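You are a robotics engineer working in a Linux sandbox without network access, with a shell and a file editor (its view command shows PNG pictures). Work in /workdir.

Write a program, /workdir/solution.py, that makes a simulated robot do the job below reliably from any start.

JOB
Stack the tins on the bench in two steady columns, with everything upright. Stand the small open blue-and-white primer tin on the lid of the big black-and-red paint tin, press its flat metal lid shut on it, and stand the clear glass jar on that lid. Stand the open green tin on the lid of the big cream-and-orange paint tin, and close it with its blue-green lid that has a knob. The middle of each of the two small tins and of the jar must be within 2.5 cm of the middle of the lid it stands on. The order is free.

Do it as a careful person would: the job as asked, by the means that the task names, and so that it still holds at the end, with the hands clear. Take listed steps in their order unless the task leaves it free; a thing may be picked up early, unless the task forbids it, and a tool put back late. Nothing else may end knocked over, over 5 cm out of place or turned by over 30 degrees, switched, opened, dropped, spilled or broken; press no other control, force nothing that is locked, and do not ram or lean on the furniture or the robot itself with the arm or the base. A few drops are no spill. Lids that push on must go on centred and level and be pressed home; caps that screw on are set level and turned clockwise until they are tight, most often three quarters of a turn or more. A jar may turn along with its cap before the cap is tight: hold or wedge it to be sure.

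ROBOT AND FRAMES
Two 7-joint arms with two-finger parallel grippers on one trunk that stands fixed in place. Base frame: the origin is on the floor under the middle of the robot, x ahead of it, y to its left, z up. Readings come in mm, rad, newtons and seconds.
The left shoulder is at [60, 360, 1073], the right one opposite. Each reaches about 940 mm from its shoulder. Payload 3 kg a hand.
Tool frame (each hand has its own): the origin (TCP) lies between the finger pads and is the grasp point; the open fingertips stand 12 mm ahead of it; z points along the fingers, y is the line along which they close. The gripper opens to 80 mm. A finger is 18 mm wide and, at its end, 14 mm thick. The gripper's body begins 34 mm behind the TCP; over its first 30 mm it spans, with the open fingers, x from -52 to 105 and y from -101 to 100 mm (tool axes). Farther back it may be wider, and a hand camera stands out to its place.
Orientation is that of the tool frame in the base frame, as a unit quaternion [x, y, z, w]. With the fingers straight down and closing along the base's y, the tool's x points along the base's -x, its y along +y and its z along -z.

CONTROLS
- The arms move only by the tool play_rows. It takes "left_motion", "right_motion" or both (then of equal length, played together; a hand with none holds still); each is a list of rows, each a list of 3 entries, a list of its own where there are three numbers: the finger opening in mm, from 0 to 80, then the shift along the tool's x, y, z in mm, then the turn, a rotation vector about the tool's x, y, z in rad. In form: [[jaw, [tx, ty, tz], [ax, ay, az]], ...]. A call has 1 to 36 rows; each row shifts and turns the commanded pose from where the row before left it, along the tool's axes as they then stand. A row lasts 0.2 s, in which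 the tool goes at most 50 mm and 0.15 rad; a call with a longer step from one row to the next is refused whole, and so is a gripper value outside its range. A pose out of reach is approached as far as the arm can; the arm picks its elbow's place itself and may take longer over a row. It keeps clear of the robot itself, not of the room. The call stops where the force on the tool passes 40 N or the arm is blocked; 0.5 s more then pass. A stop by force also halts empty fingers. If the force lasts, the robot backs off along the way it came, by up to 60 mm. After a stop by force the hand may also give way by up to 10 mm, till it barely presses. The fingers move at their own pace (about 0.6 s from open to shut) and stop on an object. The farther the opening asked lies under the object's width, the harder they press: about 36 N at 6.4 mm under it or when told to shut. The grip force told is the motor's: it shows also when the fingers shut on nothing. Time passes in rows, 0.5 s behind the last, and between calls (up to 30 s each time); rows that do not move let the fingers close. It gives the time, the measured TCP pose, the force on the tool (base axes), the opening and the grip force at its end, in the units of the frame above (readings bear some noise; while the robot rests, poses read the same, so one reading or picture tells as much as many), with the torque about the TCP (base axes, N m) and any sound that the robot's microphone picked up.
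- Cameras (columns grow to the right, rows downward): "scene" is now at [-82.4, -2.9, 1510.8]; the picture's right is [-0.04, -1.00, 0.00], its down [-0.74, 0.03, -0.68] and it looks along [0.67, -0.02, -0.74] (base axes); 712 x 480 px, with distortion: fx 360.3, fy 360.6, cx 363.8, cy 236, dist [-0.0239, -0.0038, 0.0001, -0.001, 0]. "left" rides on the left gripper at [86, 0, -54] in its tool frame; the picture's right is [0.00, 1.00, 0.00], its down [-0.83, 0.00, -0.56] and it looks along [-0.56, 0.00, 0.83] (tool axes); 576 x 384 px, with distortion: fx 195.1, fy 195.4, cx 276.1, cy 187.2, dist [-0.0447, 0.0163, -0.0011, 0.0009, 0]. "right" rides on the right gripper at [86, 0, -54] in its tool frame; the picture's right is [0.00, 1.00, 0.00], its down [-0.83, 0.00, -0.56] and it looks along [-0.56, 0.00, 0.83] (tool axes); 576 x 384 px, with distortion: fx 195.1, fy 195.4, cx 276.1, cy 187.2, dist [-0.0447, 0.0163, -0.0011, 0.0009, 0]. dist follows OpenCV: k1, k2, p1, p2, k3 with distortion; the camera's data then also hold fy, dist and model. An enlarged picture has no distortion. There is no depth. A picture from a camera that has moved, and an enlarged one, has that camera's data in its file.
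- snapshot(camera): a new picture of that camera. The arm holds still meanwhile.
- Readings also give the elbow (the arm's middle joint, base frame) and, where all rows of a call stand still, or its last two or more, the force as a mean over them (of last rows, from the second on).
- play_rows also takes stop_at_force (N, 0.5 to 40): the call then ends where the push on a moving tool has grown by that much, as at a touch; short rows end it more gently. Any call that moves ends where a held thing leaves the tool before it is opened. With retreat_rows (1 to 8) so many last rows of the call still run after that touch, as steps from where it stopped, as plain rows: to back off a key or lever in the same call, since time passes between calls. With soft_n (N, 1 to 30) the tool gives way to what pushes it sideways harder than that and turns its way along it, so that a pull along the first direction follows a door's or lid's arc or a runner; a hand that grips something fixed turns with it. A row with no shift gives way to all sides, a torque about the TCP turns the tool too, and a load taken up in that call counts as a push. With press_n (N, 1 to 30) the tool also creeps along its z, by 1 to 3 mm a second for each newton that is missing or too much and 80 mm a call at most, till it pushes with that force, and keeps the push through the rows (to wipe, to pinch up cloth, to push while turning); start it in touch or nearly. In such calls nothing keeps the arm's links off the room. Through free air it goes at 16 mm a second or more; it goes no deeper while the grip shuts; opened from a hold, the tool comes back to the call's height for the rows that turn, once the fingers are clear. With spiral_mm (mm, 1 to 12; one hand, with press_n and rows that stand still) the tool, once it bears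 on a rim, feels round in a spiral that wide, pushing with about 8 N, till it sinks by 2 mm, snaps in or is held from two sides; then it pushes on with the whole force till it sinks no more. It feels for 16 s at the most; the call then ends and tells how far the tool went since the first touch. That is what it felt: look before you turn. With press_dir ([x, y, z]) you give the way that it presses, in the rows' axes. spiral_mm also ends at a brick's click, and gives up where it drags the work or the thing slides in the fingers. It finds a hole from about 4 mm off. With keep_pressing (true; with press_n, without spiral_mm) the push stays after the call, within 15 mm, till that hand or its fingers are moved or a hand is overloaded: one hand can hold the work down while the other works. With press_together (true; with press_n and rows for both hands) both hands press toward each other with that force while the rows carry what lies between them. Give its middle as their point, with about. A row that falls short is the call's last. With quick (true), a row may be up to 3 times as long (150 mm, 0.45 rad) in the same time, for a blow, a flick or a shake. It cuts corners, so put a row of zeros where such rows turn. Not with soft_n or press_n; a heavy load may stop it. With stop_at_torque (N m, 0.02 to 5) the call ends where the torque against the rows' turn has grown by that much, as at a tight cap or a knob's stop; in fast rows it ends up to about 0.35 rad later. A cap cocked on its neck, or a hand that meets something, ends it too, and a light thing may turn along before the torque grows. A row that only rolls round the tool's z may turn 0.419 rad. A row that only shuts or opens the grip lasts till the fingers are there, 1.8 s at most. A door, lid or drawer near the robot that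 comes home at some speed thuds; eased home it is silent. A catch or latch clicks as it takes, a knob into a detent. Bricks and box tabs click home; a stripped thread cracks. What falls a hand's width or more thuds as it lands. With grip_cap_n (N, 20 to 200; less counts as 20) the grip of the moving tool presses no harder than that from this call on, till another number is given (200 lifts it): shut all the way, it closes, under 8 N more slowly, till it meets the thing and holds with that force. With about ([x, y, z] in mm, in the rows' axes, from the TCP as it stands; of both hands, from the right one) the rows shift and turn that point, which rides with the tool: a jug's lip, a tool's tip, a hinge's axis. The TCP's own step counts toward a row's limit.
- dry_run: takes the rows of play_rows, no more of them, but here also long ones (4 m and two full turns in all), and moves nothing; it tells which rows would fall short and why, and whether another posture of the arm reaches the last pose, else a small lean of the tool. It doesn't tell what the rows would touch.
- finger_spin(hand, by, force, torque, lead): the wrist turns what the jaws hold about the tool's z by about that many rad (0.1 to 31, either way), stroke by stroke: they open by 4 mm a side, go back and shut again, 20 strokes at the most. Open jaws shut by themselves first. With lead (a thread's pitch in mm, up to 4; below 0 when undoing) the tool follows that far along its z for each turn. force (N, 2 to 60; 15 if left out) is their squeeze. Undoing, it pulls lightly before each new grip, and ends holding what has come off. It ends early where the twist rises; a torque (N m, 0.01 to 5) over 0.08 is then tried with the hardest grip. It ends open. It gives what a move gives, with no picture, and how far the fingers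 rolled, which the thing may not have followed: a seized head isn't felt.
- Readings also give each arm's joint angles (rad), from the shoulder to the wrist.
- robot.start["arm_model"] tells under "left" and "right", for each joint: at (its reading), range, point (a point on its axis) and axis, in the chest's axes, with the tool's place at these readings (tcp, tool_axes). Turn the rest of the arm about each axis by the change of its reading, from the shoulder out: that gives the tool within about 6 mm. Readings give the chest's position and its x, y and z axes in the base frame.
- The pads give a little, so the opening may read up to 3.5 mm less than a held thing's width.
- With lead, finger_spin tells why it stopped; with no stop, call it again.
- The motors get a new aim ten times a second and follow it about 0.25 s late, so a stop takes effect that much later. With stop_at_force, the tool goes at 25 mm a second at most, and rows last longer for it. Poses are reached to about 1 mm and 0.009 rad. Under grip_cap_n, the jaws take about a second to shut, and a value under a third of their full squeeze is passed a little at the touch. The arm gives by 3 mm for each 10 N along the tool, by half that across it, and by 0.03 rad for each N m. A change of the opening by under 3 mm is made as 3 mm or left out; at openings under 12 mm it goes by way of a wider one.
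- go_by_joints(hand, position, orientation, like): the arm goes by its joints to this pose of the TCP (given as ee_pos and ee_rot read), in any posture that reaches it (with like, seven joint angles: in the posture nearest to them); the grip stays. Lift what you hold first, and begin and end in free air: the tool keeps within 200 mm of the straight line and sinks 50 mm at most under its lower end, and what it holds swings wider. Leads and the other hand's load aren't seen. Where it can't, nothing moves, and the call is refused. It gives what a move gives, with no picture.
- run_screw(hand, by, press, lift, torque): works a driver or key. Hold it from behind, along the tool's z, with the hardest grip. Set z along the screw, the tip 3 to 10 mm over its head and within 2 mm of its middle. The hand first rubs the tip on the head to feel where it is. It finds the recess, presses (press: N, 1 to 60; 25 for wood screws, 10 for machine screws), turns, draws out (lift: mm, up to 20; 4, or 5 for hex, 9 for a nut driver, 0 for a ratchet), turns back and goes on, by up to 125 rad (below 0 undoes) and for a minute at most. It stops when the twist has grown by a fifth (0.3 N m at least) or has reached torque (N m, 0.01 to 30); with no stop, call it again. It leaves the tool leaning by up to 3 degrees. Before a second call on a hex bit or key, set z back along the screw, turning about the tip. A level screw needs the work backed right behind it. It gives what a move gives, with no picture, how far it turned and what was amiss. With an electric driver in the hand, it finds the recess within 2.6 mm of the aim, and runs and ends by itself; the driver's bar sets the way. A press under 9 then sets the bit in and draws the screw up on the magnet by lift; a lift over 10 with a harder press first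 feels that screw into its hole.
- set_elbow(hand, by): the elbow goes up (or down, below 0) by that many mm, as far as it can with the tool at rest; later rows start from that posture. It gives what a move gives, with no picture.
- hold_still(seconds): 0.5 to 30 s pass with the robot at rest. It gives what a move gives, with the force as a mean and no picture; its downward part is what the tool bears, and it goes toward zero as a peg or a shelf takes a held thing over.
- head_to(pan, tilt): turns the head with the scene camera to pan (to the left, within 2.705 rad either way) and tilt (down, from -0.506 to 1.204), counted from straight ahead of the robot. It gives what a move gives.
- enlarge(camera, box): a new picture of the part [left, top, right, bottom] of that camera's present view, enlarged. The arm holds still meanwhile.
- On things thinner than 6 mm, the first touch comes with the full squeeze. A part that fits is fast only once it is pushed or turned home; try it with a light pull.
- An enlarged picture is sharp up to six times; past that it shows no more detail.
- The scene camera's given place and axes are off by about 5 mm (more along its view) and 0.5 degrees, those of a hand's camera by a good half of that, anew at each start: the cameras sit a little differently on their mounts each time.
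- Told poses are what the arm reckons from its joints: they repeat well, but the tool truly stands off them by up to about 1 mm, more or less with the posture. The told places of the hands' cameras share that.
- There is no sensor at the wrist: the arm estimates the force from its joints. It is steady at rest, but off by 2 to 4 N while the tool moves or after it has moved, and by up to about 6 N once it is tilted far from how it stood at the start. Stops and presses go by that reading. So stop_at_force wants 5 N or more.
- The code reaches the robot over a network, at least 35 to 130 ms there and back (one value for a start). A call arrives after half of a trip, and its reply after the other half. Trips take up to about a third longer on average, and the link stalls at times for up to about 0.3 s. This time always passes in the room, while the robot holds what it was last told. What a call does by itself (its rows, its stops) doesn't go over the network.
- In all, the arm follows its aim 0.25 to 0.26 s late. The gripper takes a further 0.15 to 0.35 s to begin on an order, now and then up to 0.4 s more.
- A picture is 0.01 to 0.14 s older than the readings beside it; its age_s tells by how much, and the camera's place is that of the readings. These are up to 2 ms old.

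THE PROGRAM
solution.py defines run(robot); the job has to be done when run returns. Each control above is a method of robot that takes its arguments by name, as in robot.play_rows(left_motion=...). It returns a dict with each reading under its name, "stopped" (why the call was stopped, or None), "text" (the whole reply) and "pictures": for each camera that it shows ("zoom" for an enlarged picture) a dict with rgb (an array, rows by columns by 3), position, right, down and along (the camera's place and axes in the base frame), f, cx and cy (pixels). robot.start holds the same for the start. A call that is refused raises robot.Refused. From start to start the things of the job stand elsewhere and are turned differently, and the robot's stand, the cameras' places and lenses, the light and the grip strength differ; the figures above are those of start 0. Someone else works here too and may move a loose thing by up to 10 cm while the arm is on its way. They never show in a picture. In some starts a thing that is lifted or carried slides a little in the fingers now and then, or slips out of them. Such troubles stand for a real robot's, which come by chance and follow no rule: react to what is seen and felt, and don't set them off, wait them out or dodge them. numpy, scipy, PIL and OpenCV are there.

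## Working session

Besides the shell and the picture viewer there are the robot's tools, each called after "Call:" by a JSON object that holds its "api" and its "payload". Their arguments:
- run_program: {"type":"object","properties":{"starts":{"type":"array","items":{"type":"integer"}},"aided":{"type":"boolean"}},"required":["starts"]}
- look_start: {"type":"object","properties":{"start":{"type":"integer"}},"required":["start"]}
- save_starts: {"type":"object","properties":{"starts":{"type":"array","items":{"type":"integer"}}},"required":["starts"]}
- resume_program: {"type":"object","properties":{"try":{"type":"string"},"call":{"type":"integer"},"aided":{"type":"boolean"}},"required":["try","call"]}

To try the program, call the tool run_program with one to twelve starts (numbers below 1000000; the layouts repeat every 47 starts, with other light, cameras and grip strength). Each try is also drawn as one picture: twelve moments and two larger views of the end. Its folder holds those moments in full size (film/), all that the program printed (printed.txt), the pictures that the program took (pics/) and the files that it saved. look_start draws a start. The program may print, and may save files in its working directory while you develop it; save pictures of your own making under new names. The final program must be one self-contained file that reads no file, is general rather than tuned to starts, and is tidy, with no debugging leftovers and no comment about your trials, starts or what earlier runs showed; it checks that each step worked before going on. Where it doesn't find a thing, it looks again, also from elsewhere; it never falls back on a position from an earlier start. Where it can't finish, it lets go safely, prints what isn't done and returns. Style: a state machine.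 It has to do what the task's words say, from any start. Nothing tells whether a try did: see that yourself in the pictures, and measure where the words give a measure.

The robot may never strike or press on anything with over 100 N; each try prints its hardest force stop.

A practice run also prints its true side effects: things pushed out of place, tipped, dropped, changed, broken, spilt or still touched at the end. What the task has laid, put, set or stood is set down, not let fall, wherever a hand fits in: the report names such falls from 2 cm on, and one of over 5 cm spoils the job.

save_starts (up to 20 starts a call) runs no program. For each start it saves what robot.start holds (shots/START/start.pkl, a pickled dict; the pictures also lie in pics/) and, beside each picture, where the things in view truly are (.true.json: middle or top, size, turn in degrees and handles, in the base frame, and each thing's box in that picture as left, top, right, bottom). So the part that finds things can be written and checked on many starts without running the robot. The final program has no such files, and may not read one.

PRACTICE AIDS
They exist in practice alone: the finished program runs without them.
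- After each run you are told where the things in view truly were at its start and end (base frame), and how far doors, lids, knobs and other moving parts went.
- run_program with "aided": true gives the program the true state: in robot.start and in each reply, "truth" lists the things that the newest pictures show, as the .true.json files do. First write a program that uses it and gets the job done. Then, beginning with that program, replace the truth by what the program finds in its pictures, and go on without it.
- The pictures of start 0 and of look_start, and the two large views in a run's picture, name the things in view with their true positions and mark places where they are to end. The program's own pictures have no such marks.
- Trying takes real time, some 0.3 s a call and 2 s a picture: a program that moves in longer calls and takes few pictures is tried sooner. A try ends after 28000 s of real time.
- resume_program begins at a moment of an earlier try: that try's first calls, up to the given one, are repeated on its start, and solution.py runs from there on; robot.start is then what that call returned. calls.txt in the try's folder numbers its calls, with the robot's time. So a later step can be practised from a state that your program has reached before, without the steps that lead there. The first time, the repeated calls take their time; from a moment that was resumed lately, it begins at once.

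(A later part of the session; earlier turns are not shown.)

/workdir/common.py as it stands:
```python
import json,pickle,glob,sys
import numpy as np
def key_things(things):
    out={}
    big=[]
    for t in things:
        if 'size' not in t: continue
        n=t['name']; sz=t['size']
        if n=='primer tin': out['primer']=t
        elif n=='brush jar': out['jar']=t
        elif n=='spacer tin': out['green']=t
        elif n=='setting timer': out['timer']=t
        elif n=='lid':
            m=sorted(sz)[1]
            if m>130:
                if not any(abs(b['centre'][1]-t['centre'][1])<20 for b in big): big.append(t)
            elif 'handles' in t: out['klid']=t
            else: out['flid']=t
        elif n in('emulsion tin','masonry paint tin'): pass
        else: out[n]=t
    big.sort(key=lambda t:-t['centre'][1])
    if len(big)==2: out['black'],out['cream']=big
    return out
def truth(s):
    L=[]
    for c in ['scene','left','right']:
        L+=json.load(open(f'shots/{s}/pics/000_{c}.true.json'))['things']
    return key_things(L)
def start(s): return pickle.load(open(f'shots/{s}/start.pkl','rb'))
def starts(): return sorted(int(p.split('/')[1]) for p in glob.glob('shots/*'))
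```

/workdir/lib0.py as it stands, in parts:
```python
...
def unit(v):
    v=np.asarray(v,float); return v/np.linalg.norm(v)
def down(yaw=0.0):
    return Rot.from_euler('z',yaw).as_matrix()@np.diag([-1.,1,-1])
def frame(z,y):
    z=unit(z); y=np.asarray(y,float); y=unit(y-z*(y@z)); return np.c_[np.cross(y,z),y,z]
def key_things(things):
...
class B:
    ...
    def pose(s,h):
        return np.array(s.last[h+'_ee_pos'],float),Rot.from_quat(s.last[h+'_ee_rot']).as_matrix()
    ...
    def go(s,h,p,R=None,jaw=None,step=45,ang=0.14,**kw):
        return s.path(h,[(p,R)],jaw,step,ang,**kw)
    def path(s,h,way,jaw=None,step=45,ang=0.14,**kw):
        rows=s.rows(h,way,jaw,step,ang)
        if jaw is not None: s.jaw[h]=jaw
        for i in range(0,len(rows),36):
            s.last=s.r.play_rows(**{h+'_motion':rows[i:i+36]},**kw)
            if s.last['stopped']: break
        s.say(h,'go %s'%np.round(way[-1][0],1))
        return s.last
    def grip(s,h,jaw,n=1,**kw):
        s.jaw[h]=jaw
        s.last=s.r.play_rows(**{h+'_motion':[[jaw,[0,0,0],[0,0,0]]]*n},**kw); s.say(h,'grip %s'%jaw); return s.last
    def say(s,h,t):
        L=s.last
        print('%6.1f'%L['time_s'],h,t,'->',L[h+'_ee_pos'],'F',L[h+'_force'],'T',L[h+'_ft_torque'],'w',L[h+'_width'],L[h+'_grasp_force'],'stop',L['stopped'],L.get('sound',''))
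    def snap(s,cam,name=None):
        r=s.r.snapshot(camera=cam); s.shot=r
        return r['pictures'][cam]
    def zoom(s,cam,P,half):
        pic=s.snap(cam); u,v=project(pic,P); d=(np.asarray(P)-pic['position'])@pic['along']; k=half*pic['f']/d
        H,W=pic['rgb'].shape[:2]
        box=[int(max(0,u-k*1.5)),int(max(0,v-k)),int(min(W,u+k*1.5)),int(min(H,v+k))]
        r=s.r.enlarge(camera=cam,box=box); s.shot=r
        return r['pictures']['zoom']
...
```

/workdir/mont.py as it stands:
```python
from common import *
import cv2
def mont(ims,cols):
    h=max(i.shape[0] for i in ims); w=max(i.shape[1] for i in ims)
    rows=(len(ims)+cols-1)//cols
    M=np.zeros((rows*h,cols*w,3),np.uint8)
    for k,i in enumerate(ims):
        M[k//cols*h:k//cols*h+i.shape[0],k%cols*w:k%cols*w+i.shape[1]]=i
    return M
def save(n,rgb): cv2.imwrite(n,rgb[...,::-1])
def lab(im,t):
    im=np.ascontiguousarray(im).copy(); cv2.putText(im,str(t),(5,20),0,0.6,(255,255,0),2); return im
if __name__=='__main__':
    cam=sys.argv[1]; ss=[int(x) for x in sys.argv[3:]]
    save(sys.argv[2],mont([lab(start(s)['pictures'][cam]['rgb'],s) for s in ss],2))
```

```bash
cd /workdir; python3 - <<'E'
import re
s=open('lib0.py').read()
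s=s.replace("        print('%6.1f'","        log('%6.1f'").replace("L.get('sound',''))","[l for l in L['text'].split('\\n') if not l.startswith(('left_','right_','chest','head','time_s','left joints','right joints'))])")
s+='''
def log(*a):
    with open('log.txt','a') as f: print(*a,file=f)
def rodr(a,t):
    x,y,z=a; K=np.array([[0,-z,y],[z,0,-x],[-y,x,0]]); return np.eye(3)+np.sin(t)*K+(1-np.cos(t))*K@K
class Kin:
    def __init__(s,start,h):
        m=start['arm_model'][h]; c=np.array(start['chest position'])
        s.at=np.array(m['at']); s.lo,s.hi=np.array(m['range']).T
        s.pt=np.array(m['point'])+c; s.ax=np.array([unit(a) for a in m['axis']]); s.tcp=np.array(m['tcp'])+c; s.R=np.array(m['tool_axes']).T
    def fk(s,q):
        R=np.eye(3); t=np.zeros(3); P=[];A=[]
        for i in range(7):
            P.append(R@s.pt[i]+t); A.append(R@s.ax[i])
            Q=rodr(s.ax[i],q[i]-s.at[i]); t=t+R@(s.pt[i]-Q@s.pt[i]); R=R@Q
        return R@s.tcp+t,R@s.R,np.array(P),np.array(A)
    def ik(s,p,R,q,it=60,null=0.1):
        q=np.array(q,float); mid=(s.lo+s.hi)/2; half=(s.hi-s.lo)/2
        for k in range(it):
            p0,R0,P,A=s.fk(q)
            e=np.r_[(p-p0)/300,Rot.from_matrix(R@R0.T).as_rotvec()]
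            J=np.r_[np.cross(A,p0-P).T/300,A.T]
            Ji=J.T@np.linalg.inv(J@J.T+1e-3*np.eye(6))
            d=Ji@e
            if k<it-8: d+=(np.eye(7)-Ji@J)@(-null*4*((q-mid)/half)**5)
            d*=min(1,0.4/max(1e-9,abs(d).max())); q=np.clip(q+d,s.lo,s.hi)
        return q,np.linalg.norm(e)*300
def unproject(pic,uv,z):
    uv=np.atleast_2d(np.asarray(uv,float))
    K=np.array([[pic['f'],0,pic['cx']],[0,pic.get('fy',pic['f']),pic['cy']],[0,0,1]])
    n=cv2.undistortPoints(uv[:,None],K,np.array(pic.get('dist',[0]*5),float))[:,0]
    d=n[:,:1]*pic['right']+n[:,1:]*pic['down']+pic['along']
    return pic['position']+d*((z-pic['position'][2])/d[:,2:])
'''
open('lib0.py','w').write(s)
E
cat >> common.py <<'E'
def loadpic(f):
    import cv2
    p=json.load(open(f[:-4]+'.json')); p={k:(np.array(v,float) if isinstance(v,list) else v) for k,v in p.items()}
    p['rgb']=np.ascontiguousarray(cv2.imread(f)[...,::-1]); return p
E
cat > t1.py <<'E'
from common import *
from lib0 import *
np.set_printoptions(precision=2,suppress=True,linewidth=170)
p=loadpic('runs/004_start0/pics/002_zoom.png'); print(unproject(p,[[0,383],[711,369]],762))
p=loadpic('runs/004_start0/pics/006_zoom.png'); print(unproject(p,[[0,419],[711,407]],762))
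print('jar rim',unproject(p,[[287,140],[476,150],[380,80],[385,204]],872))
p=loadpic('runs/004_start0/pics/018_zoom.png'); print('primer',unproject(p,[[135,236],[160,236],[407,236],[431,236]],879))
p=loadpic('runs/004_start0/pics/028_zoom.png'); print('knob',unproject(p,[[260,214],[310,214]],801),unproject(p,[[164,183],[407,183]],780))
K=Kin(start(0),'left')
q=[-0.07, 0.583, 0.009, 2.046, -0.003, 0.513, -0.063]; print(K.fk(q)[:2])
rng=np.random.default_rng(0)
for P in ([520,350,764],[270,400,764],[745,80,1045]):
  for az in (-50,-25,0,25,50):
    for up in (1,-1):
        R=frame([np.cos(np.radians(az)),np.sin(np.radians(az)),0],[0,0,up]); best=None
        for t in range(12):
            q0=np.array([rng.uniform(-1,1),0.6,rng.uniform(-1,1),2,rng.uniform(-2.5,2.5),1,rng.uniform(-3,1.5)])
            q,e=K.ik(np.array(P),R,q0)
            m=np.minimum(q-K.lo,K.hi-q).min(); el=K.fk(q)[2][3]
            if e<0.5 and el[2]>1000 and (best is None or m>best[0]): best=(m,q,el,K.fk(q)[2][4])
        print(P,az,up,*(best if best else ()))
E
time python3 t1.py
```

```text
[[577.98 479.72 762.  ]
 [575.29 193.84 762.  ]]
[[ 573.16    3.47  762.  ]
 [ 569.13 -301.85  762.  ]]
jar rim [[ 624.14 -117.03  872.  ]
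 [ 615.36 -193.3   872.  ]
 [ 660.1  -159.73  872.  ]
 [ 584.98 -152.25  872.  ]]
primer [[793.67 171.96 879.  ]
 [793.67 180.99 879.  ]
 [793.66 270.27 879.  ]
 [793.66 278.96 879.  ]]
knob [[ 670.77 -463.2   801.  ]
 [ 670.75 -441.79  801.  ]] [[ 665.87 -506.84  780.  ]
 [ 665.78 -397.75  780.  ]]
(array([649.96, 395.52, 790.09]), array([[-1.,  0., -0.],
       [ 0.,  1., -0.],
       [ 0., -0., -1.]]))
[520, 350, 764] -50 1 0.5612409668208473 [-0.84  0.85  0.36  2.35  1.68  1.31  1.52] [ 273.21  555.74 1224.15] [390.61 511.65 851.91]
[520, 350, 764] -50 -1 0.6852703694017901 [-1.05  0.92  0.53  2.35  1.59  1.15 -1.63] [ 243.95  594.38 1206.61] [391.23 512.17 851.86]
[520, 350, 764] -25 1 0.5598913146291462 [-1.33  1.13  0.73  2.48  1.99  1.04  1.06] [ 186.66  650.26 1152.62] [350.55 476.43 840.83]
[520, 350, 764] -25 -1 0.5427430682107945 [-1.15  1.    0.61  2.49  2.06  1.21 -2.01] [ 226.17  616.62 1187.71] [348.12 471.21 843.8 ]
[520, 350, 764] 0 1 0.421517924188604 [-1.37  1.31  0.71  2.57  2.34  1.36  0.68] [ 178.4   663.53 1095.28] [313.   418.31 819.52]
[520, 350, 764] 0 -1 0.4683987490812236 [ 1.38  1.26 -0.7   2.56 -2.33  1.35 -0.73] [ 173.     55.84 1109.9 ] [313.   284.59 822.9 ]
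[520, 350, 764] 25 1 0.41262422693835377 [ 0.3   0.76  0.05  2.55 -2.36  1.72  1.66] [ 324.5   273.59 1243.84] [335.89 255.01 851.65]
[520, 350, 764] 25 -1 0.5635612418505116 [ 1.29  1.05 -0.67  2.47 -1.98  1.11 -1.13] [ 194.88   80.1  1173.48] [348.11 228.81 843.79]
[520, 350, 764] 50 1 0.5712940638572952 [ 0.1   0.84  0.33  2.36 -1.95  1.8   1.51] [ 342.71  305.01 1226.84] [382.6  195.07 851.86]
[520, 350, 764] 50 -1 0.702576562123792 [ 1.06  0.92 -0.51  2.33 -1.55  1.17 -1.54] [ 238.38  122.42 1208.5 ] [388.94 189.75 852.  ]
[270, 400, 764] -50 1 0.36694862025295505 [-0.82  0.82 -0.23  2.67  1.25  1.63  1.21] [ 239.97  581.94 1231.04] [160.89 578.67 846.3 ]
[270, 400, 764] -50 -1 0.3819888263830795 [-0.45  0.93 -0.48  2.65  1.37  1.9  -2.  ] [ 310.44  523.32 1204.28] [164.71 581.87 844.24]
[270, 400, 764] -25 1 0.24191539928518457 [-1.03  0.89 -0.18  2.79  1.49  1.68  1.03] [ 200.24  622.21 1207.91] [101.6  528.68 839.39]
[270, 400, 764] -25 -1 0.2434771124665258 [-0.77  0.95 -0.32  2.79  1.58  1.88 -2.12] [ 259.17  588.71 1194.05] [101.81 529.12 839.11]
[270, 400, 764] 0 1 0.16578365274949647 [-1.37  1.06 -0.07  2.87  1.65  1.73  0.79] [ 119.03  670.63 1154.59] [ 63.   461.87 826.62]
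[270, 400, 764] 0 -1 0.16660859075817047 [-1.43  1.06 -0.04  2.87  1.63  1.68 -2.35] [ 100.31  673.39 1155.45] [ 63.   462.1  826.43]
[270, 400, 764] 25 1 0.09649736985085244 [-0.12  1.26  0.35  2.94 -2.29  2.6   1.97] [ 385.57  371.71 1095.61] [ 97.03 281.14 844.95]
[270, 400, 764] 25 -1 0.17304200833582328 [ 1.05  1.03  0.04  2.86 -1.6   1.64 -0.82] [ 213.7    87.29 1165.93] [107.67 258.32 828.59]
[270, 400, 764] 50 1 0.18362082217406162 [ 1.9   1.06 -0.49  2.85 -0.86  0.78  1.76] [  -4.49   53.48 1165.3 ] [149.53 230.86 850.5 ]
[270, 400, 764] 50 -1 0.25921200747313033 [ 0.47  0.91  0.27  2.78 -1.51  1.78 -1.05] [ 314.73  204.55 1205.55] [170.67 213.12 840.23]
[745, 80, 1045] -50 1 0.5529934062848334 [-0.76  1.17  1.41  1.75  2.14  0.22  1.38] [ 331.13  505.07 1182.86] [ 624.87  249.42 1131.4 ]
[745, 80, 1045] -50 -1 0.6861969778757842 [-0.62  0.77  1.08  1.83  2.18  0.53 -1.42] [ 303.82  443.47 1273.48] [ 601.52  229.83 1131.98]
[745, 80, 1045] -25 1
[745, 80, 1045] -25 -1
[745, 80, 1045] 0 1 0.4039517094431817 [ 0.87  0.45 -0.45  1.9  -2.46  0.78  1.26] [ 218.89  225.78 1324.68] [ 538.    107.2  1128.73]
[745, 80, 1045] 0 -1 0.44135352919031146 [ 1.15  0.55 -0.76  1.88 -2.42  0.68 -1.76] [ 200.72  186.93 1311.43] [ 538.     96.69 1131.45]
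[745, 80, 1045] 25 1 1.008643059031633 [ 0.88  0.54 -0.35  1.79 -1.85  1.05  0.86] [ 228.31  201.46 1303.53] [ 533.06   44.69 1111.6 ]
[745, 80, 1045] 25 -1 1.094707823220254 [ 1.15  0.63 -0.7   1.78 -1.72  0.9  -2.25] [ 204.74  163.84 1290.21] [ 533.93   42.83 1113.35]
[745, 80, 1045] 50 1 0.9927404138715017 [ 0.62  0.74  0.06  1.46 -1.62  1.57  0.62] [ 278.68  196.55 1252.1 ] [ 557.07  -32.53 1096.15]
[745, 80, 1045] 50 -1 0.9937764027283346 [ 0.66  0.73  0.01  1.46 -1.59  1.55 -2.52] [ 275.02  191.95 1252.27] [ 557.06  -32.52 1096.21]
real	0m4.730s
user	0m4.833s
sys	0m0.040s
```

```bash
cd /workdir; cat >> lib0.py <<'E'
def lean(az,t):
    return Rot.from_euler('z',az,degrees=True).as_matrix()@Rot.from_euler('y',-t,degrees=True).as_matrix()@np.diag([-1.,1,-1])
Z=np.array([0,0,1.])
def tell(b,*ks):
    T=key_things(b.shot['truth'])
    for k in ks: log('   TRUE',k,{a:T[k][a] for a in('centre','tilt','yaw','foot_top_z')} if k in T else None)
    return T
E
cat > e3.py <<'E'
def run(robot):
    b=B(robot)
    T=key_things(robot.start['truth'])
    for h,k,big,top,rad,side in [('left','primer','black',879,48.5,1),('right','green','cream',897,52.5,-1)]:
        c=np.array(T[k]['centre']); g=np.array(T[big]['centre'])
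        R=lean(0,22); off=R[:,1]*rad*side
        P=np.r_[c[:2],top-12]+off
        b.go(h,P+60*Z,R,jaw=40); b.snap(h)
        b.go(h,P,R,stop_at_force=10)
        b.grip(h,0,n=3); b.snap(h); tell(b,k)
        b.go(h,P+20*Z,R,step=6); b.grip(h,0,n=3); b.snap(h); tell(b,k)
        b.go(h,P+180*Z,R,step=20)
        Q=np.r_[g[:2],top-12+161]+off
        b.go(h,Q+19*Z,R,step=20); b.grip(h,0,n=3); b.snap(h); tell(b,k); b.zoom('scene',Q-off-50*Z,130)
        b.go(h,Q-6*Z,R,step=2,stop_at_force=9); b.grip(h,0,n=3); b.snap(h); tell(b,k)
        b.grip(h,35,n=2); b.snap(h); tell(b,k)
        b.go(h,Q+70*Z,R,step=20); b.snap(h); tell(b,k)
        b.go(h,[560,350*side,1150],down())
    h='left'; c=np.array(T['flid']['centre'])
    b.go(h,[c[0]+10,c[1],790],down(),jaw=40)
    b.go(h,[c[0]+10,c[1],780],down())
    b.grip(h,40,n=8,press_n=6)
    p,R=b.pose(h)
    b.go(h,p-[60,0,0],R,step=5,press_n=6)
    p,R=b.pose(h)
    b.go(h,p+80*Z,R); b.snap(h); tell(b,'flid')
E
cat lib0.py e3.py > solution.py
```

```text
(no output)
```

Call:
{"api": "run_program", "payload": {"starts": [0], "aided": true}}

```text
start 0: the program ran to its end; ended at 62 s after 50 calls; force stops 0; side effects: none; picture: runs/006_start0/film.png
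truly, at the start (base frame, mm): primer tin middle [801.0, 228.0, 820.0], turned 87.0 degrees; lid middle [810.0, 50.0, 921.0], turned -90.0 degrees; lid middle [650.0, 350.0, 764.0], turned -90.0 degrees; brush jar middle [618.0, -151.0, 817.0], turned -96.0 degrees; spacer tin middle [643.0, -308.0, 829.0], turned 33.0 degrees; lid middle [812.0, -176.0, 921.0], turned -2.0 degrees; lid middle [670.0, -450.0, 784.0], turned -90.0 degrees; dial middle [630.0, 110.0, 810.0], turned to 0.0 degrees (shut 0.0, open 355.0); setting timer middle [630.0, 110.0, 779.0], turned -90.0 degrees
truly, at the end (base frame, mm): primer tin middle [812.0, 48.0, 981.0], turned 89.0 degrees; lid middle [810.0, 50.0, 921.0], turned -90.0 degrees; lid middle [604.0, 350.0, 764.0], turned -90.0 degrees; brush jar middle [618.0, -151.0, 817.0], turned -96.0 degrees; spacer tin middle [813.0, -179.0, 990.0], turned 28.0 degrees; lid middle [812.0, -176.0, 921.0], turned -2.0 degrees; lid middle [670.0, -450.0, 784.0], turned -90.0 degrees; dial middle [630.0, 110.0, 810.0], turned to 0.0 degrees (shut 0.0, open 355.0); setting timer middle [630.0, 110.0, 779.0], turned -90.0 degrees; fixings drawer middle [785.0, 192.0, 634.0], slid to 0.0 (shut 0.0, open 330.0); masonry paint tin middle [810.0, 50.0, 840.0], turned -90.0 degrees; plywood spot board middle [710.0, 710.0, 773.0], turned -90.0 degrees; emulsion tin middle [812.0, -176.0, 840.0], turned -2.0 degrees
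truly, parts that move: dial turns from 0 (shut) to 355 (open) degrees: 0 at the start, 0 to 0 on the way, 0 at the end; fixings drawer slides from 0 (shut) to 330 (open) mm: 0 at the start, 0 to 0 on the way, 0 at the end; safety drawer slides from 0 (shut) to 330 (open) mm: 0 at the start, 0 to 0 on the way, 0 at the end
```

```bash
cd /workdir; cat > lastm.py <<'E'
from mont import *
import os
d=sorted(glob.glob('runs/*'))[-1]
pat=sys.argv[1] if len(sys.argv)>1 else '*'
fs=[f for f in sorted(glob.glob(d+'/pics/'+pat+'.png')) if '/000_' not in f]
w=int(sys.argv[2]) if len(sys.argv)>2 else 432
ims=[]
for f in fs:
    i=cv2.imread(f)[...,::-1]; ims.append(lab(cv2.resize(i,(w,int(w*i.shape[0]/i.shape[1])),interpolation=cv2.INTER_AREA),os.path.basename(f)[:-4]))
save('v/a.png',mont(ims,min(len(ims),1730//w)))
E
d=$(ls -d runs/* | tail -1); ls $d; cat $d/log.txt; python3 lastm.py
```

```text
calls.txt
film
film.png
log.txt
pics
printed.txt
solution.py
   2.5 left go [801.  276.5 927. ] -> [800.5, 276.6, 926.3] F [-0.7, 2.3, -1.5] T [-0.24, -0.21, 0.15] w 40.1 0.0 stop None []
   5.5 left go [801.  276.5 867. ] -> [801.2, 275.9, 867.7] F [-0.4, 0.7, -0.6] T [-0.07, -0.17, -0.03] w 40.1 0.1 stop None []
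   7.3 left grip 0 -> [800.8, 276.6, 867.7] F [-1.1, 2.6, -0.7] T [-0.1, -0.12, -0.11] w 5.1 36.3 stop None []
   TRUE primer {'centre': [803.0, 226.0, 820.0], 'tilt': 0, 'yaw': 88.0, 'foot_top_z': [762.0, 879.0]}
   8.7 left go [801.  276.5 887. ] -> [801.0, 276.1, 886.5] F [0.3, 0.4, -11.0] T [0.39, -0.04, 0.03] w 5.8 35.8 stop None []
   9.8 left grip 0 -> [801.2, 276.0, 886.6] F [-0.1, 0.5, -10.8] T [0.44, -0.08, 0.05] w 5.8 35.8 stop None []
   TRUE primer {'centre': [801.0, 230.0, 835.0], 'tilt': 5, 'yaw': 87.0, 'foot_top_z': [772.0, 898.0]}
  13.0 left go [ 801.   276.5 1047. ] -> [801.5, 276.6, 1047.6] F [0.1, 0.3, -11.3] T [0.31, -0.2, 0.0] w 5.8 35.9 stop None []
  15.3 left go [ 810.    98.5 1047. ] -> [809.8, 98.8, 1046.7] F [0.3, 1.4, -9.4] T [0.35, -0.16, -0.01] w 5.8 35.8 stop None []
  16.5 left grip 0 -> [809.6, 98.6, 1047.0] F [0.2, 1.2, -9.2] T [0.4, -0.14, 0.03] w 5.8 35.9 stop None []
   TRUE primer {'centre': [809.0, 52.0, 995.0], 'tilt': 5, 'yaw': 87.0, 'foot_top_z': [932.0, 1059.0]}
  19.9 left go [ 810.    98.5 1022. ] -> [809.7, 98.6, 1029.1] F [0.2, 1.1, -6.2] T [0.28, -0.17, 0.19] w 5.1 36.0 stop stopped in row 13 (left hand): the force on the tool changed by as much as was asked; the commanded pose now lies on the row's line, as far along as the tool got ["stopped in row 13 (left hand): the force on the tool changed by as much as was asked; the commanded pose now lies on the row's line, as far along as the tool got"]
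  21.1 left grip 0 -> [810.1, 98.4, 1029.5] F [-0.4, -0.4, -7.6] T [0.2, -0.13, 0.08] w 5.1 35.7 stop None []
   TRUE primer {'centre': [811.0, 48.0, 982.0], 'tilt': 0, 'yaw': 89.0, 'foot_top_z': [923.0, 1041.0]}
  23.2 left grip 35 -> [810.4, 98.4, 1028.0] F [-0.2, 0.5, 0.3] T [-0.02, -0.1, 0.12] w 35.0 0.0 stop None []
   TRUE primer {'centre': [812.0, 48.0, 981.0], 'tilt': 0, 'yaw': 89.0, 'foot_top_z': [923.0, 1040.0]}
  24.7 left go [ 810.    98.5 1098. ] -> [809.1, 99.0, 1098.3] F [0.3, 0.7, -0.9] T [-0.12, -0.07, 0.02] w 35.0 0.0 stop None []
   TRUE primer {'centre': [812.0, 48.0, 981.0], 'tilt': 0, 'yaw': 89.0, 'foot_top_z': [923.0, 1040.0]}
  26.9 left go [ 560  350 1150] -> [559.8, 348.9, 1151.6] F [0.2, 0.3, 0.4] T [0.0, -0.11, -0.05] w 35.0 0.0 stop None []
  29.2 right go [ 643.  -360.5  945. ] -> [642.5, -361.1, 945.6] F [1.4, 1.4, 0.2] T [0.09, -0.04, -0.21] w 40.1 0.1 stop None []
  32.4 right go [ 643.  -360.5  885. ] -> [643.4, -359.9, 884.7] F [0.1, 2.7, -0.5] T [-0.19, 0.05, 0.01] w 40.1 0.1 stop None []
  33.9 right grip 0 -> [643.4, -359.9, 884.8] F [0.2, 3.0, 0.1] T [-0.27, 0.06, 0.0] w 4.4 35.6 stop None []
   TRUE green {'centre': [645.0, -310.0, 830.0], 'tilt': 0, 'yaw': 31.0, 'foot_top_z': [762.0, 897.0]}
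  35.3 right go [ 643.  -360.5  905. ] -> [642.8, -360.8, 904.8] F [2.0, 0.8, -2.4] T [-0.26, 0.25, 0.04] w 4.4 36.2 stop None []
  36.5 right grip 0 -> [642.8, -360.7, 904.7] F [2.0, 1.1, -2.0] T [-0.3, 0.28, 0.02] w 4.4 36.3 stop None []
   TRUE green {'centre': [644.0, -311.0, 850.0], 'tilt': 0, 'yaw': 31.0, 'foot_top_z': [782.0, 917.0]}
  38.9 right go [ 643.  -360.5 1065. ] -> [642.8, -360.1, 1065.0] F [2.1, 0.8, -3.4] T [-0.24, 0.22, 0.08] w 3.4 36.3 stop None []
  41.6 right go [ 812.  -228.5 1065. ] -> [812.5, -227.5, 1065.0] F [2.6, 0.6, -0.1] T [-0.27, 0.08, 0.22] w 3.4 36.2 stop None []
  42.8 right grip 0 -> [812.3, -227.6, 1064.9] F [2.9, 0.3, -0.1] T [-0.26, 0.13, 0.22] w 3.4 36.0 stop None []
   TRUE green {'centre': [813.0, -178.0, 1008.0], 'tilt': 1, 'yaw': 28.0, 'foot_top_z': [940.0, 1077.0]}
  46.4 right go [ 812.  -228.5 1040. ] -> [812.8, -229.4, 1047.3] F [3.1, 1.5, 0.9] T [-0.28, 0.31, 0.03] w 3.4 36.3 stop stopped in row 13 (right hand): the force on the tool changed by as much as was asked; the commanded pose now lies on the row's line, as far along as the tool got ["stopped in row 13 (right hand): the force on the tool changed by as much as was asked; the commanded pose now lies on the row's line, as far along as the tool got"]
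  47.5 right grip 0 -> [813.0, -229.3, 1047.3] F [3.5, 1.2, 2.0] T [-0.15, 0.29, 0.08] w 3.4 36.0 stop None []
   TRUE green {'centre': [814.0, -179.0, 991.0], 'tilt': 1, 'yaw': 27.0, 'foot_top_z': [923.0, 1060.0]}
  48.9 right grip 35 -> [812.9, -229.3, 1047.3] F [3.6, 1.7, 2.1] T [-0.16, 0.51, 0.08] w 35.4 0.0 stop None []
   TRUE green {'centre': [813.0, -179.0, 990.0], 'tilt': 0, 'yaw': 28.0, 'foot_top_z': [923.0, 1058.0]}
  50.3 right go [ 812.  -228.5 1116. ] -> [812.1, -228.2, 1115.9] F [1.5, -0.6, 1.9] T [-0.02, 0.3, 0.11] w 35.4 0.0 stop None []
   TRUE green {'centre': [813.0, -179.0, 990.0], 'tilt': 0, 'yaw': 28.0, 'foot_top_z': [923.0, 1058.0]}
  53.2 right go [ 560 -350 1150] -> [560.4, -348.8, 1149.4] F [-0.4, -0.4, 1.1] T [0.11, 0.03, 0.3] w 35.4 0.1 stop None []
  55.6 left go [660. 350. 790.] -> [659.7, 349.8, 790.2] F [0.2, 0.4, 0.8] T [-0.04, -0.11, 0.03] w 40.1 0.1 stop None []
  56.3 left go [660. 350. 780.] -> [660.3, 350.0, 780.0] F [0.4, 1.0, 0.5] T [-0.18, -0.17, 0.09] w 40.1 0.1 stop None []
  58.5 left grip 40 -> [661.0, 349.9, 777.3] F [-1.4, 1.1, 6.4] T [-0.16, -0.06, 0.19] w 40.1 0.0 stop None []
  61.4 left go [601.  349.9 777.3] -> [601.7, 350.7, 777.5] F [1.8, 0.7, 6.0] T [0.04, -0.21, -0.04] w 40.1 0.1 stop None []
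  62.4 left go [601.7 350.7 857.5] -> [599.7, 350.4, 853.9] F [0.4, 0.9, -0.4] T [-0.02, -0.01, 0.06] w 40.1 0.1 stop None []
   TRUE flid {'centre': [604.0, 350.0, 764.0], 'tilt': 0, 'yaw': -90.0, 'foot_top_z': [762.0, 765.0]}
```

View /workdir/v/a.png

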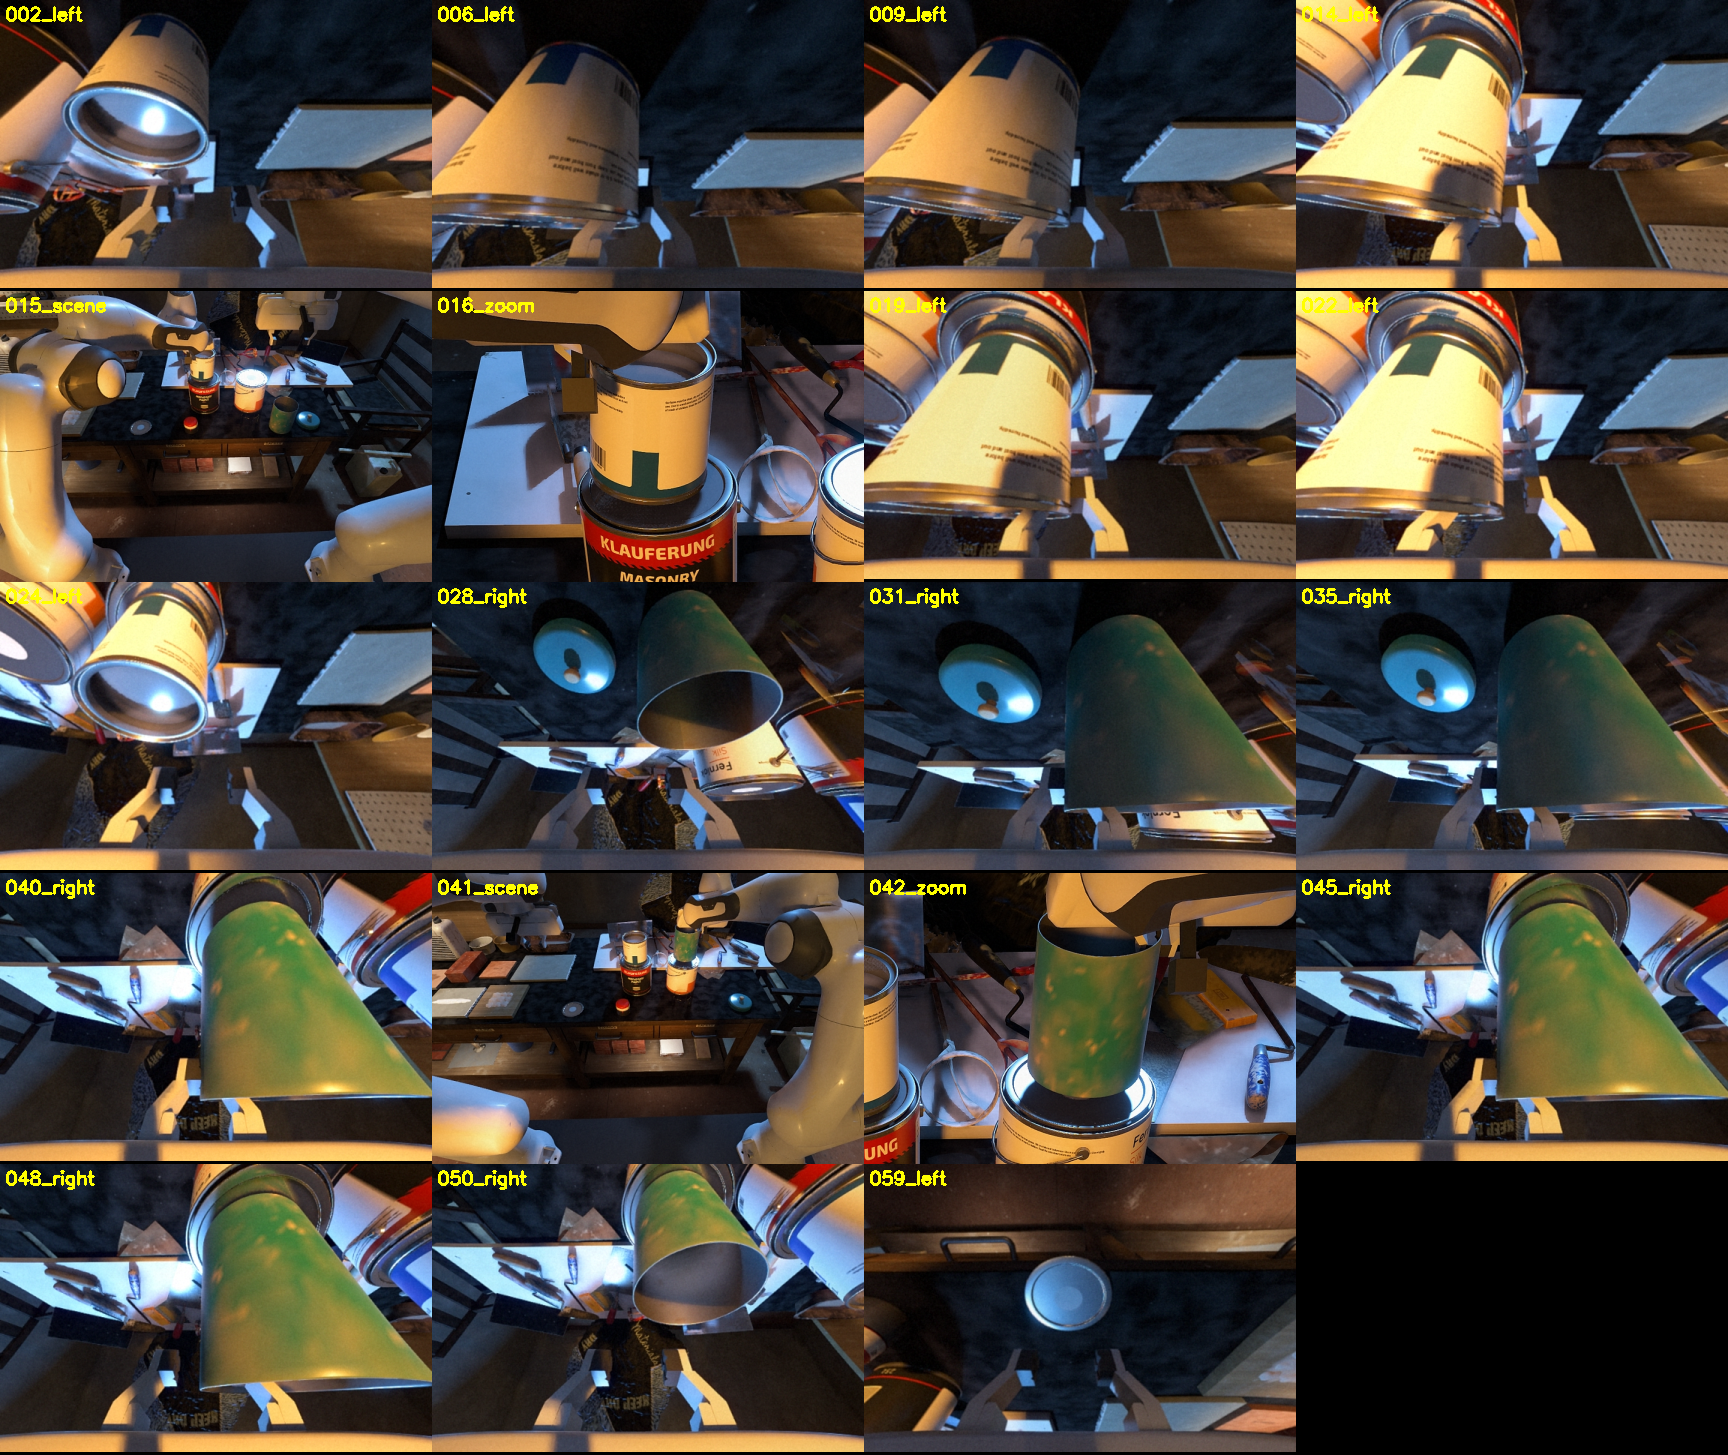

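```bash
cd /workdir; sed -i "s/,'stop',L\['stopped'\],/,/" lib0.py; cat > e4.py <<'E'
def azv(a): return np.array([np.cos(np.radians(a)),np.sin(np.radians(a)),0])
def run(robot):
    b=B(robot); b.shot=robot.start; log(robot.start.keys())
    h='left'; c=np.array([604,350,764.])
    b.go(h,[c[0]+15,c[1],790],down(),jaw=40)
    b.go(h,[c[0]+15,c[1],780],down())
    b.grip(h,40,n=8,press_n=6)
    p,R=b.pose(h)
    b.go(h,p-[15,0,0],R,step=3,press_n=6)
    p,R=b.pose(h)
    b.go(h,p+80*Z,R); b.snap(h); c=np.array(tell(b,'flid')['flid']['centre'])
    b.go(h,[480,380,1000],R)
    a=azv(-30); R=frame(a,-Z)
    P=c-a*50; P[2]=763.7
    b.last=robot.go_by_joints(hand=h,position=list(P-a*50+200*Z),orientation=list(Rot.from_matrix(R).as_quat()),like=[-1.15,0.7,0.61,2.49,2.06,1.21,-2.01]); b.say(h,'joints'); log(b.last['left_joint angles'])
    b.go(h,P-a*50,R,jaw=30); b.snap(h); log(b.last['left_joint angles'])
    b.go(h,P,R,stop_at_force=8); b.snap(h); b.snap('scene')
    b.grip(h,0,n=3); b.snap(h); tell(b,'flid')
    b.go(h,P+20*Z,R,step=6); b.snap(h); tell(b,'flid')
    b.go(h,P+320*Z,R,step=30); log(b.last['left_joint angles'])
    a=azv(-65); R=frame(a,-Z); g=np.array([812,48,1040.])
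    Q=g-a*(53+12+3)+2*Z
    b.go(h,Q+30*Z,R,step=30); log(b.last['left_joint angles']); b.snap(h); tell(b,'flid','primer'); b.zoom('scene',g,100)
    b.go(h,Q+2*Z,R,step=5,stop_at_force=6); b.snap(h); tell(b,'flid','primer')
    b.go(h,Q-4*Z,R,step=1,stop_at_force=5); b.snap(h); tell(b,'flid','primer')
    b.grip(h,25,n=3); b.snap(h); tell(b,'flid','primer')
    p,_=b.pose(h)
    b.go(h,p-a*50,R,step=10); b.snap(h); tell(b,'flid','primer'); b.zoom('scene',g,100)
E
cat lib0.py e4.py > solution.py
```

```text
(no output)
```

Call:
{"api": "resume_program", "payload": {"try": "006_start0", "call": 50, "aided": true}}

```text
start 0: the program ran to its end; ended at 95 s after 32 calls; force stops 0; side effects: none; picture: runs/007_start0/film.png
truly, at the start (base frame, mm): primer tin middle [801.0, 228.0, 820.0], turned 87.0 degrees; lid middle [810.0, 50.0, 921.0], turned -90.0 degrees; lid middle [650.0, 350.0, 764.0], turned -90.0 degrees; brush jar middle [618.0, -151.0, 817.0], turned -96.0 degrees; spacer tin middle [643.0, -308.0, 829.0], turned 33.0 degrees; lid middle [812.0, -176.0, 921.0], turned -2.0 degrees; lid middle [670.0, -450.0, 784.0], turned -90.0 degrees; dial middle [630.0, 110.0, 810.0], turned to 0.0 degrees (shut 0.0, open 355.0); setting timer middle [630.0, 110.0, 779.0], turned -90.0 degrees
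truly, at the end (base frame, mm): primer tin middle [812.0, 48.0, 981.0], turned 89.0 degrees; lid middle [810.0, 50.0, 921.0], turned -90.0 degrees; lid middle [803.0, 64.0, 1042.0], turned -125.0 degrees; brush jar middle [618.0, -151.0, 817.0], turned -96.0 degrees; spacer tin middle [813.0, -179.0, 990.0], turned 28.0 degrees; lid middle [812.0, -176.0, 921.0], turned -2.0 degrees; lid middle [670.0, -450.0, 784.0], turned -90.0 degrees; masonry paint tin middle [810.0, 50.0, 840.0], turned -90.0 degrees; dial middle [630.0, 110.0, 810.0], turned to 0.0 degrees (shut 0.0, open 355.0); setting timer middle [630.0, 110.0, 779.0], turned -90.0 degrees; filling spatula middle [996.0, 67.0, 788.0], turned 113.0 degrees; emulsion tin middle [812.0, -176.0, 840.0], turned -2.0 degrees; corner trowel middle [1053.0, 145.0, 808.0], turned 9.0 degrees; fixings drawer middle [785.0, 192.0, 634.0], slid to 0.0 (shut 0.0, open 330.0)
truly, parts that move: dial turns from 0 (shut) to 355 (open) degrees: 0 at the start, 0 to 0 on the way, 0 at the end; fixings drawer slides from 0 (shut) to 330 (open) mm: 0 at the start, 0 to 0 on the way, 0 at the end; safety drawer slides from 0 (shut) to 330 (open) mm: 0 at the start, 0 to 0 on the way, 0 at the end
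```

```bash
cd /workdir; d=$(ls -d runs/* | tail -1); cat $d/log.txt; python3 lastm.py
```

```text
dict_keys(['stopped', 'text', 'time_s', 'left_ee_pos', 'left_ee_rot', 'left_force', 'left_ft_torque', 'left_width', 'left_grasp_force', 'left_joint angles', 'left_elbow', 'right_ee_pos', 'right_ee_rot', 'right_force', 'right_ft_torque', 'right_width', 'right_grasp_force', 'right_joint angles', 'right_elbow', 'chest position', 'chest axes', 'head pan, tilt', 'taken', 'truth', 'pictures', 'arm_model'])
  63.5 left go [619. 350. 790.] -> [619.5, 350.3, 790.1] F [-0.7, 0.8, -1.1] T [-0.07, -0.14, -0.05] w 40.1 0.1 []
  64.3 left go [619. 350. 780.] -> [619.6, 350.1, 781.2] F [-0.8, 1.3, -0.6] T [-0.09, -0.04, 0.0] w 40.1 0.0 []
  66.4 left grip 40 -> [619.1, 349.9, 777.2] F [-2.8, 0.6, 5.9] T [0.0, -0.02, -0.03] w 40.1 0.1 []
  68.0 left go [604.1 349.9 777.2] -> [605.8, 349.9, 777.5] F [1.8, 1.1, 4.6] T [-0.02, -0.13, -0.02] w 40.1 0.1 []
  68.9 left go [605.8 349.9 857.5] -> [603.5, 350.0, 853.2] F [-0.3, 0.9, -1.9] T [-0.09, -0.01, -0.03] w 40.1 0.1 []
   TRUE flid {'centre': [593.0, 350.0, 764.0], 'tilt': 0, 'yaw': -90.0, 'foot_top_z': [762.0, 765.0]}
  70.7 left go [ 480  380 1000] -> [480.5, 379.6, 1000.0] F [-0.4, 0.0, -0.7] T [0.0, -0.13, 0.08] w 40.1 0.0 []
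  74.4 left joints -> [506.7, 399.9, 963.5] F [-0.7, 2.5, -2.1] T [-0.09, -0.48, -0.16] w 40.1 0.1 []
[-1.117, 0.019, 0.663, 2.812, 2.136, 1.389, -1.311]
  76.0 left go [506.4 400.  763.7] -> [505.7, 400.0, 763.0] F [0.7, 2.4, -1.9] T [-0.15, -0.39, -0.27] w 30.3 0.0 []
[-1.019, 0.859, 0.4, 2.471, 1.92, 1.339, -1.808]
  78.6 left go [549.7 375.  763.7] -> [550.0, 375.0, 764.3] F [-0.8, 2.5, -2.1] T [-0.14, -0.46, -0.17] w 30.3 0.1 []
  80.2 left grip 0 -> [550.0, 374.9, 764.3] F [-0.9, 2.6, -1.8] T [-0.15, -0.47, -0.16] w 2.7 36.1 []
   TRUE flid {'centre': [593.0, 350.0, 764.0], 'tilt': 0, 'yaw': -90.0, 'foot_top_z': [762.0, 766.0]}
  81.7 left go [549.7 375.  783.7] -> [549.5, 375.5, 782.9] F [0.4, 3.3, -2.0] T [-0.26, -0.47, -0.34] w 2.7 36.3 []
   TRUE flid {'centre': [592.0, 350.0, 783.0], 'tilt': 0, 'yaw': -91.0, 'foot_top_z': [781.0, 785.0]}
  84.5 left go [ 549.7  375.  1083.7] -> [549.2, 374.9, 1083.9] F [1.5, 3.3, -1.2] T [0.04, -0.43, -0.44] w 2.7 35.8 []
[-1.012, -0.408, 0.737, 2.763, 2.293, 1.299, -0.881]
  87.4 left go [ 783.3  109.6 1072. ] -> [784.5, 109.9, 1070.1] F [1.2, 3.6, -1.8] T [-0.17, -0.23, -0.22] w 2.7 36.2 []
[-0.485, 0.712, 0.834, 1.677, 1.632, 0.768, -0.836]
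   TRUE flid {'centre': [805.0, 65.0, 1070.0], 'tilt': 1, 'yaw': -125.0, 'foot_top_z': [1068.0, 1073.0]}
   TRUE primer {'centre': [812.0, 48.0, 981.0], 'tilt': 0, 'yaw': 89.0, 'foot_top_z': [923.0, 1040.0]}
  89.3 left go [ 783.3  109.6 1044. ] -> [783.3, 109.4, 1044.2] F [1.6, 4.1, -1.2] T [-0.16, -0.3, -0.36] w 2.7 36.5 []
   TRUE flid {'centre': [803.0, 64.0, 1045.0], 'tilt': 0, 'yaw': -125.0, 'foot_top_z': [1043.0, 1047.0]}
   TRUE primer {'centre': [812.0, 48.0, 981.0], 'tilt': 0, 'yaw': 89.0, 'foot_top_z': [923.0, 1040.0]}
  91.4 left go [ 783.3  109.6 1038. ] -> [783.1, 109.4, 1040.8] F [0.7, 4.6, 2.6] T [-0.23, -0.29, -0.34] w 2.7 35.4 []
   TRUE flid {'centre': [803.0, 65.0, 1042.0], 'tilt': 0, 'yaw': -125.0, 'foot_top_z': [1040.0, 1044.0]}
   TRUE primer {'centre': [812.0, 48.0, 981.0], 'tilt': 0, 'yaw': 89.0, 'foot_top_z': [923.0, 1040.0]}
  93.2 left grip 25 -> [783.1, 109.4, 1040.9] F [0.9, 4.0, -1.5] T [-0.15, -0.29, -0.34] w 24.8 0.0 []
   TRUE flid {'centre': [803.0, 64.0, 1042.0], 'tilt': 0, 'yaw': -125.0, 'foot_top_z': [1040.0, 1043.0]}
   TRUE primer {'centre': [812.0, 48.0, 981.0], 'tilt': 0, 'yaw': 89.0, 'foot_top_z': [923.0, 1040.0]}
  94.8 left go [ 762.   154.7 1040.9] -> [761.7, 154.2, 1038.8] F [1.6, 3.9, -1.8] T [-0.22, -0.26, -0.51] w 24.8 0.0 []
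   TRUE flid {'centre': [803.0, 64.0, 1042.0], 'tilt': 0, 'yaw': -125.0, 'foot_top_z': [1040.0, 1043.0]}
   TRUE primer {'centre': [812.0, 48.0, 981.0], 'tilt': 0, 'yaw': 89.0, 'foot_top_z': [923.0, 1040.0]}
```

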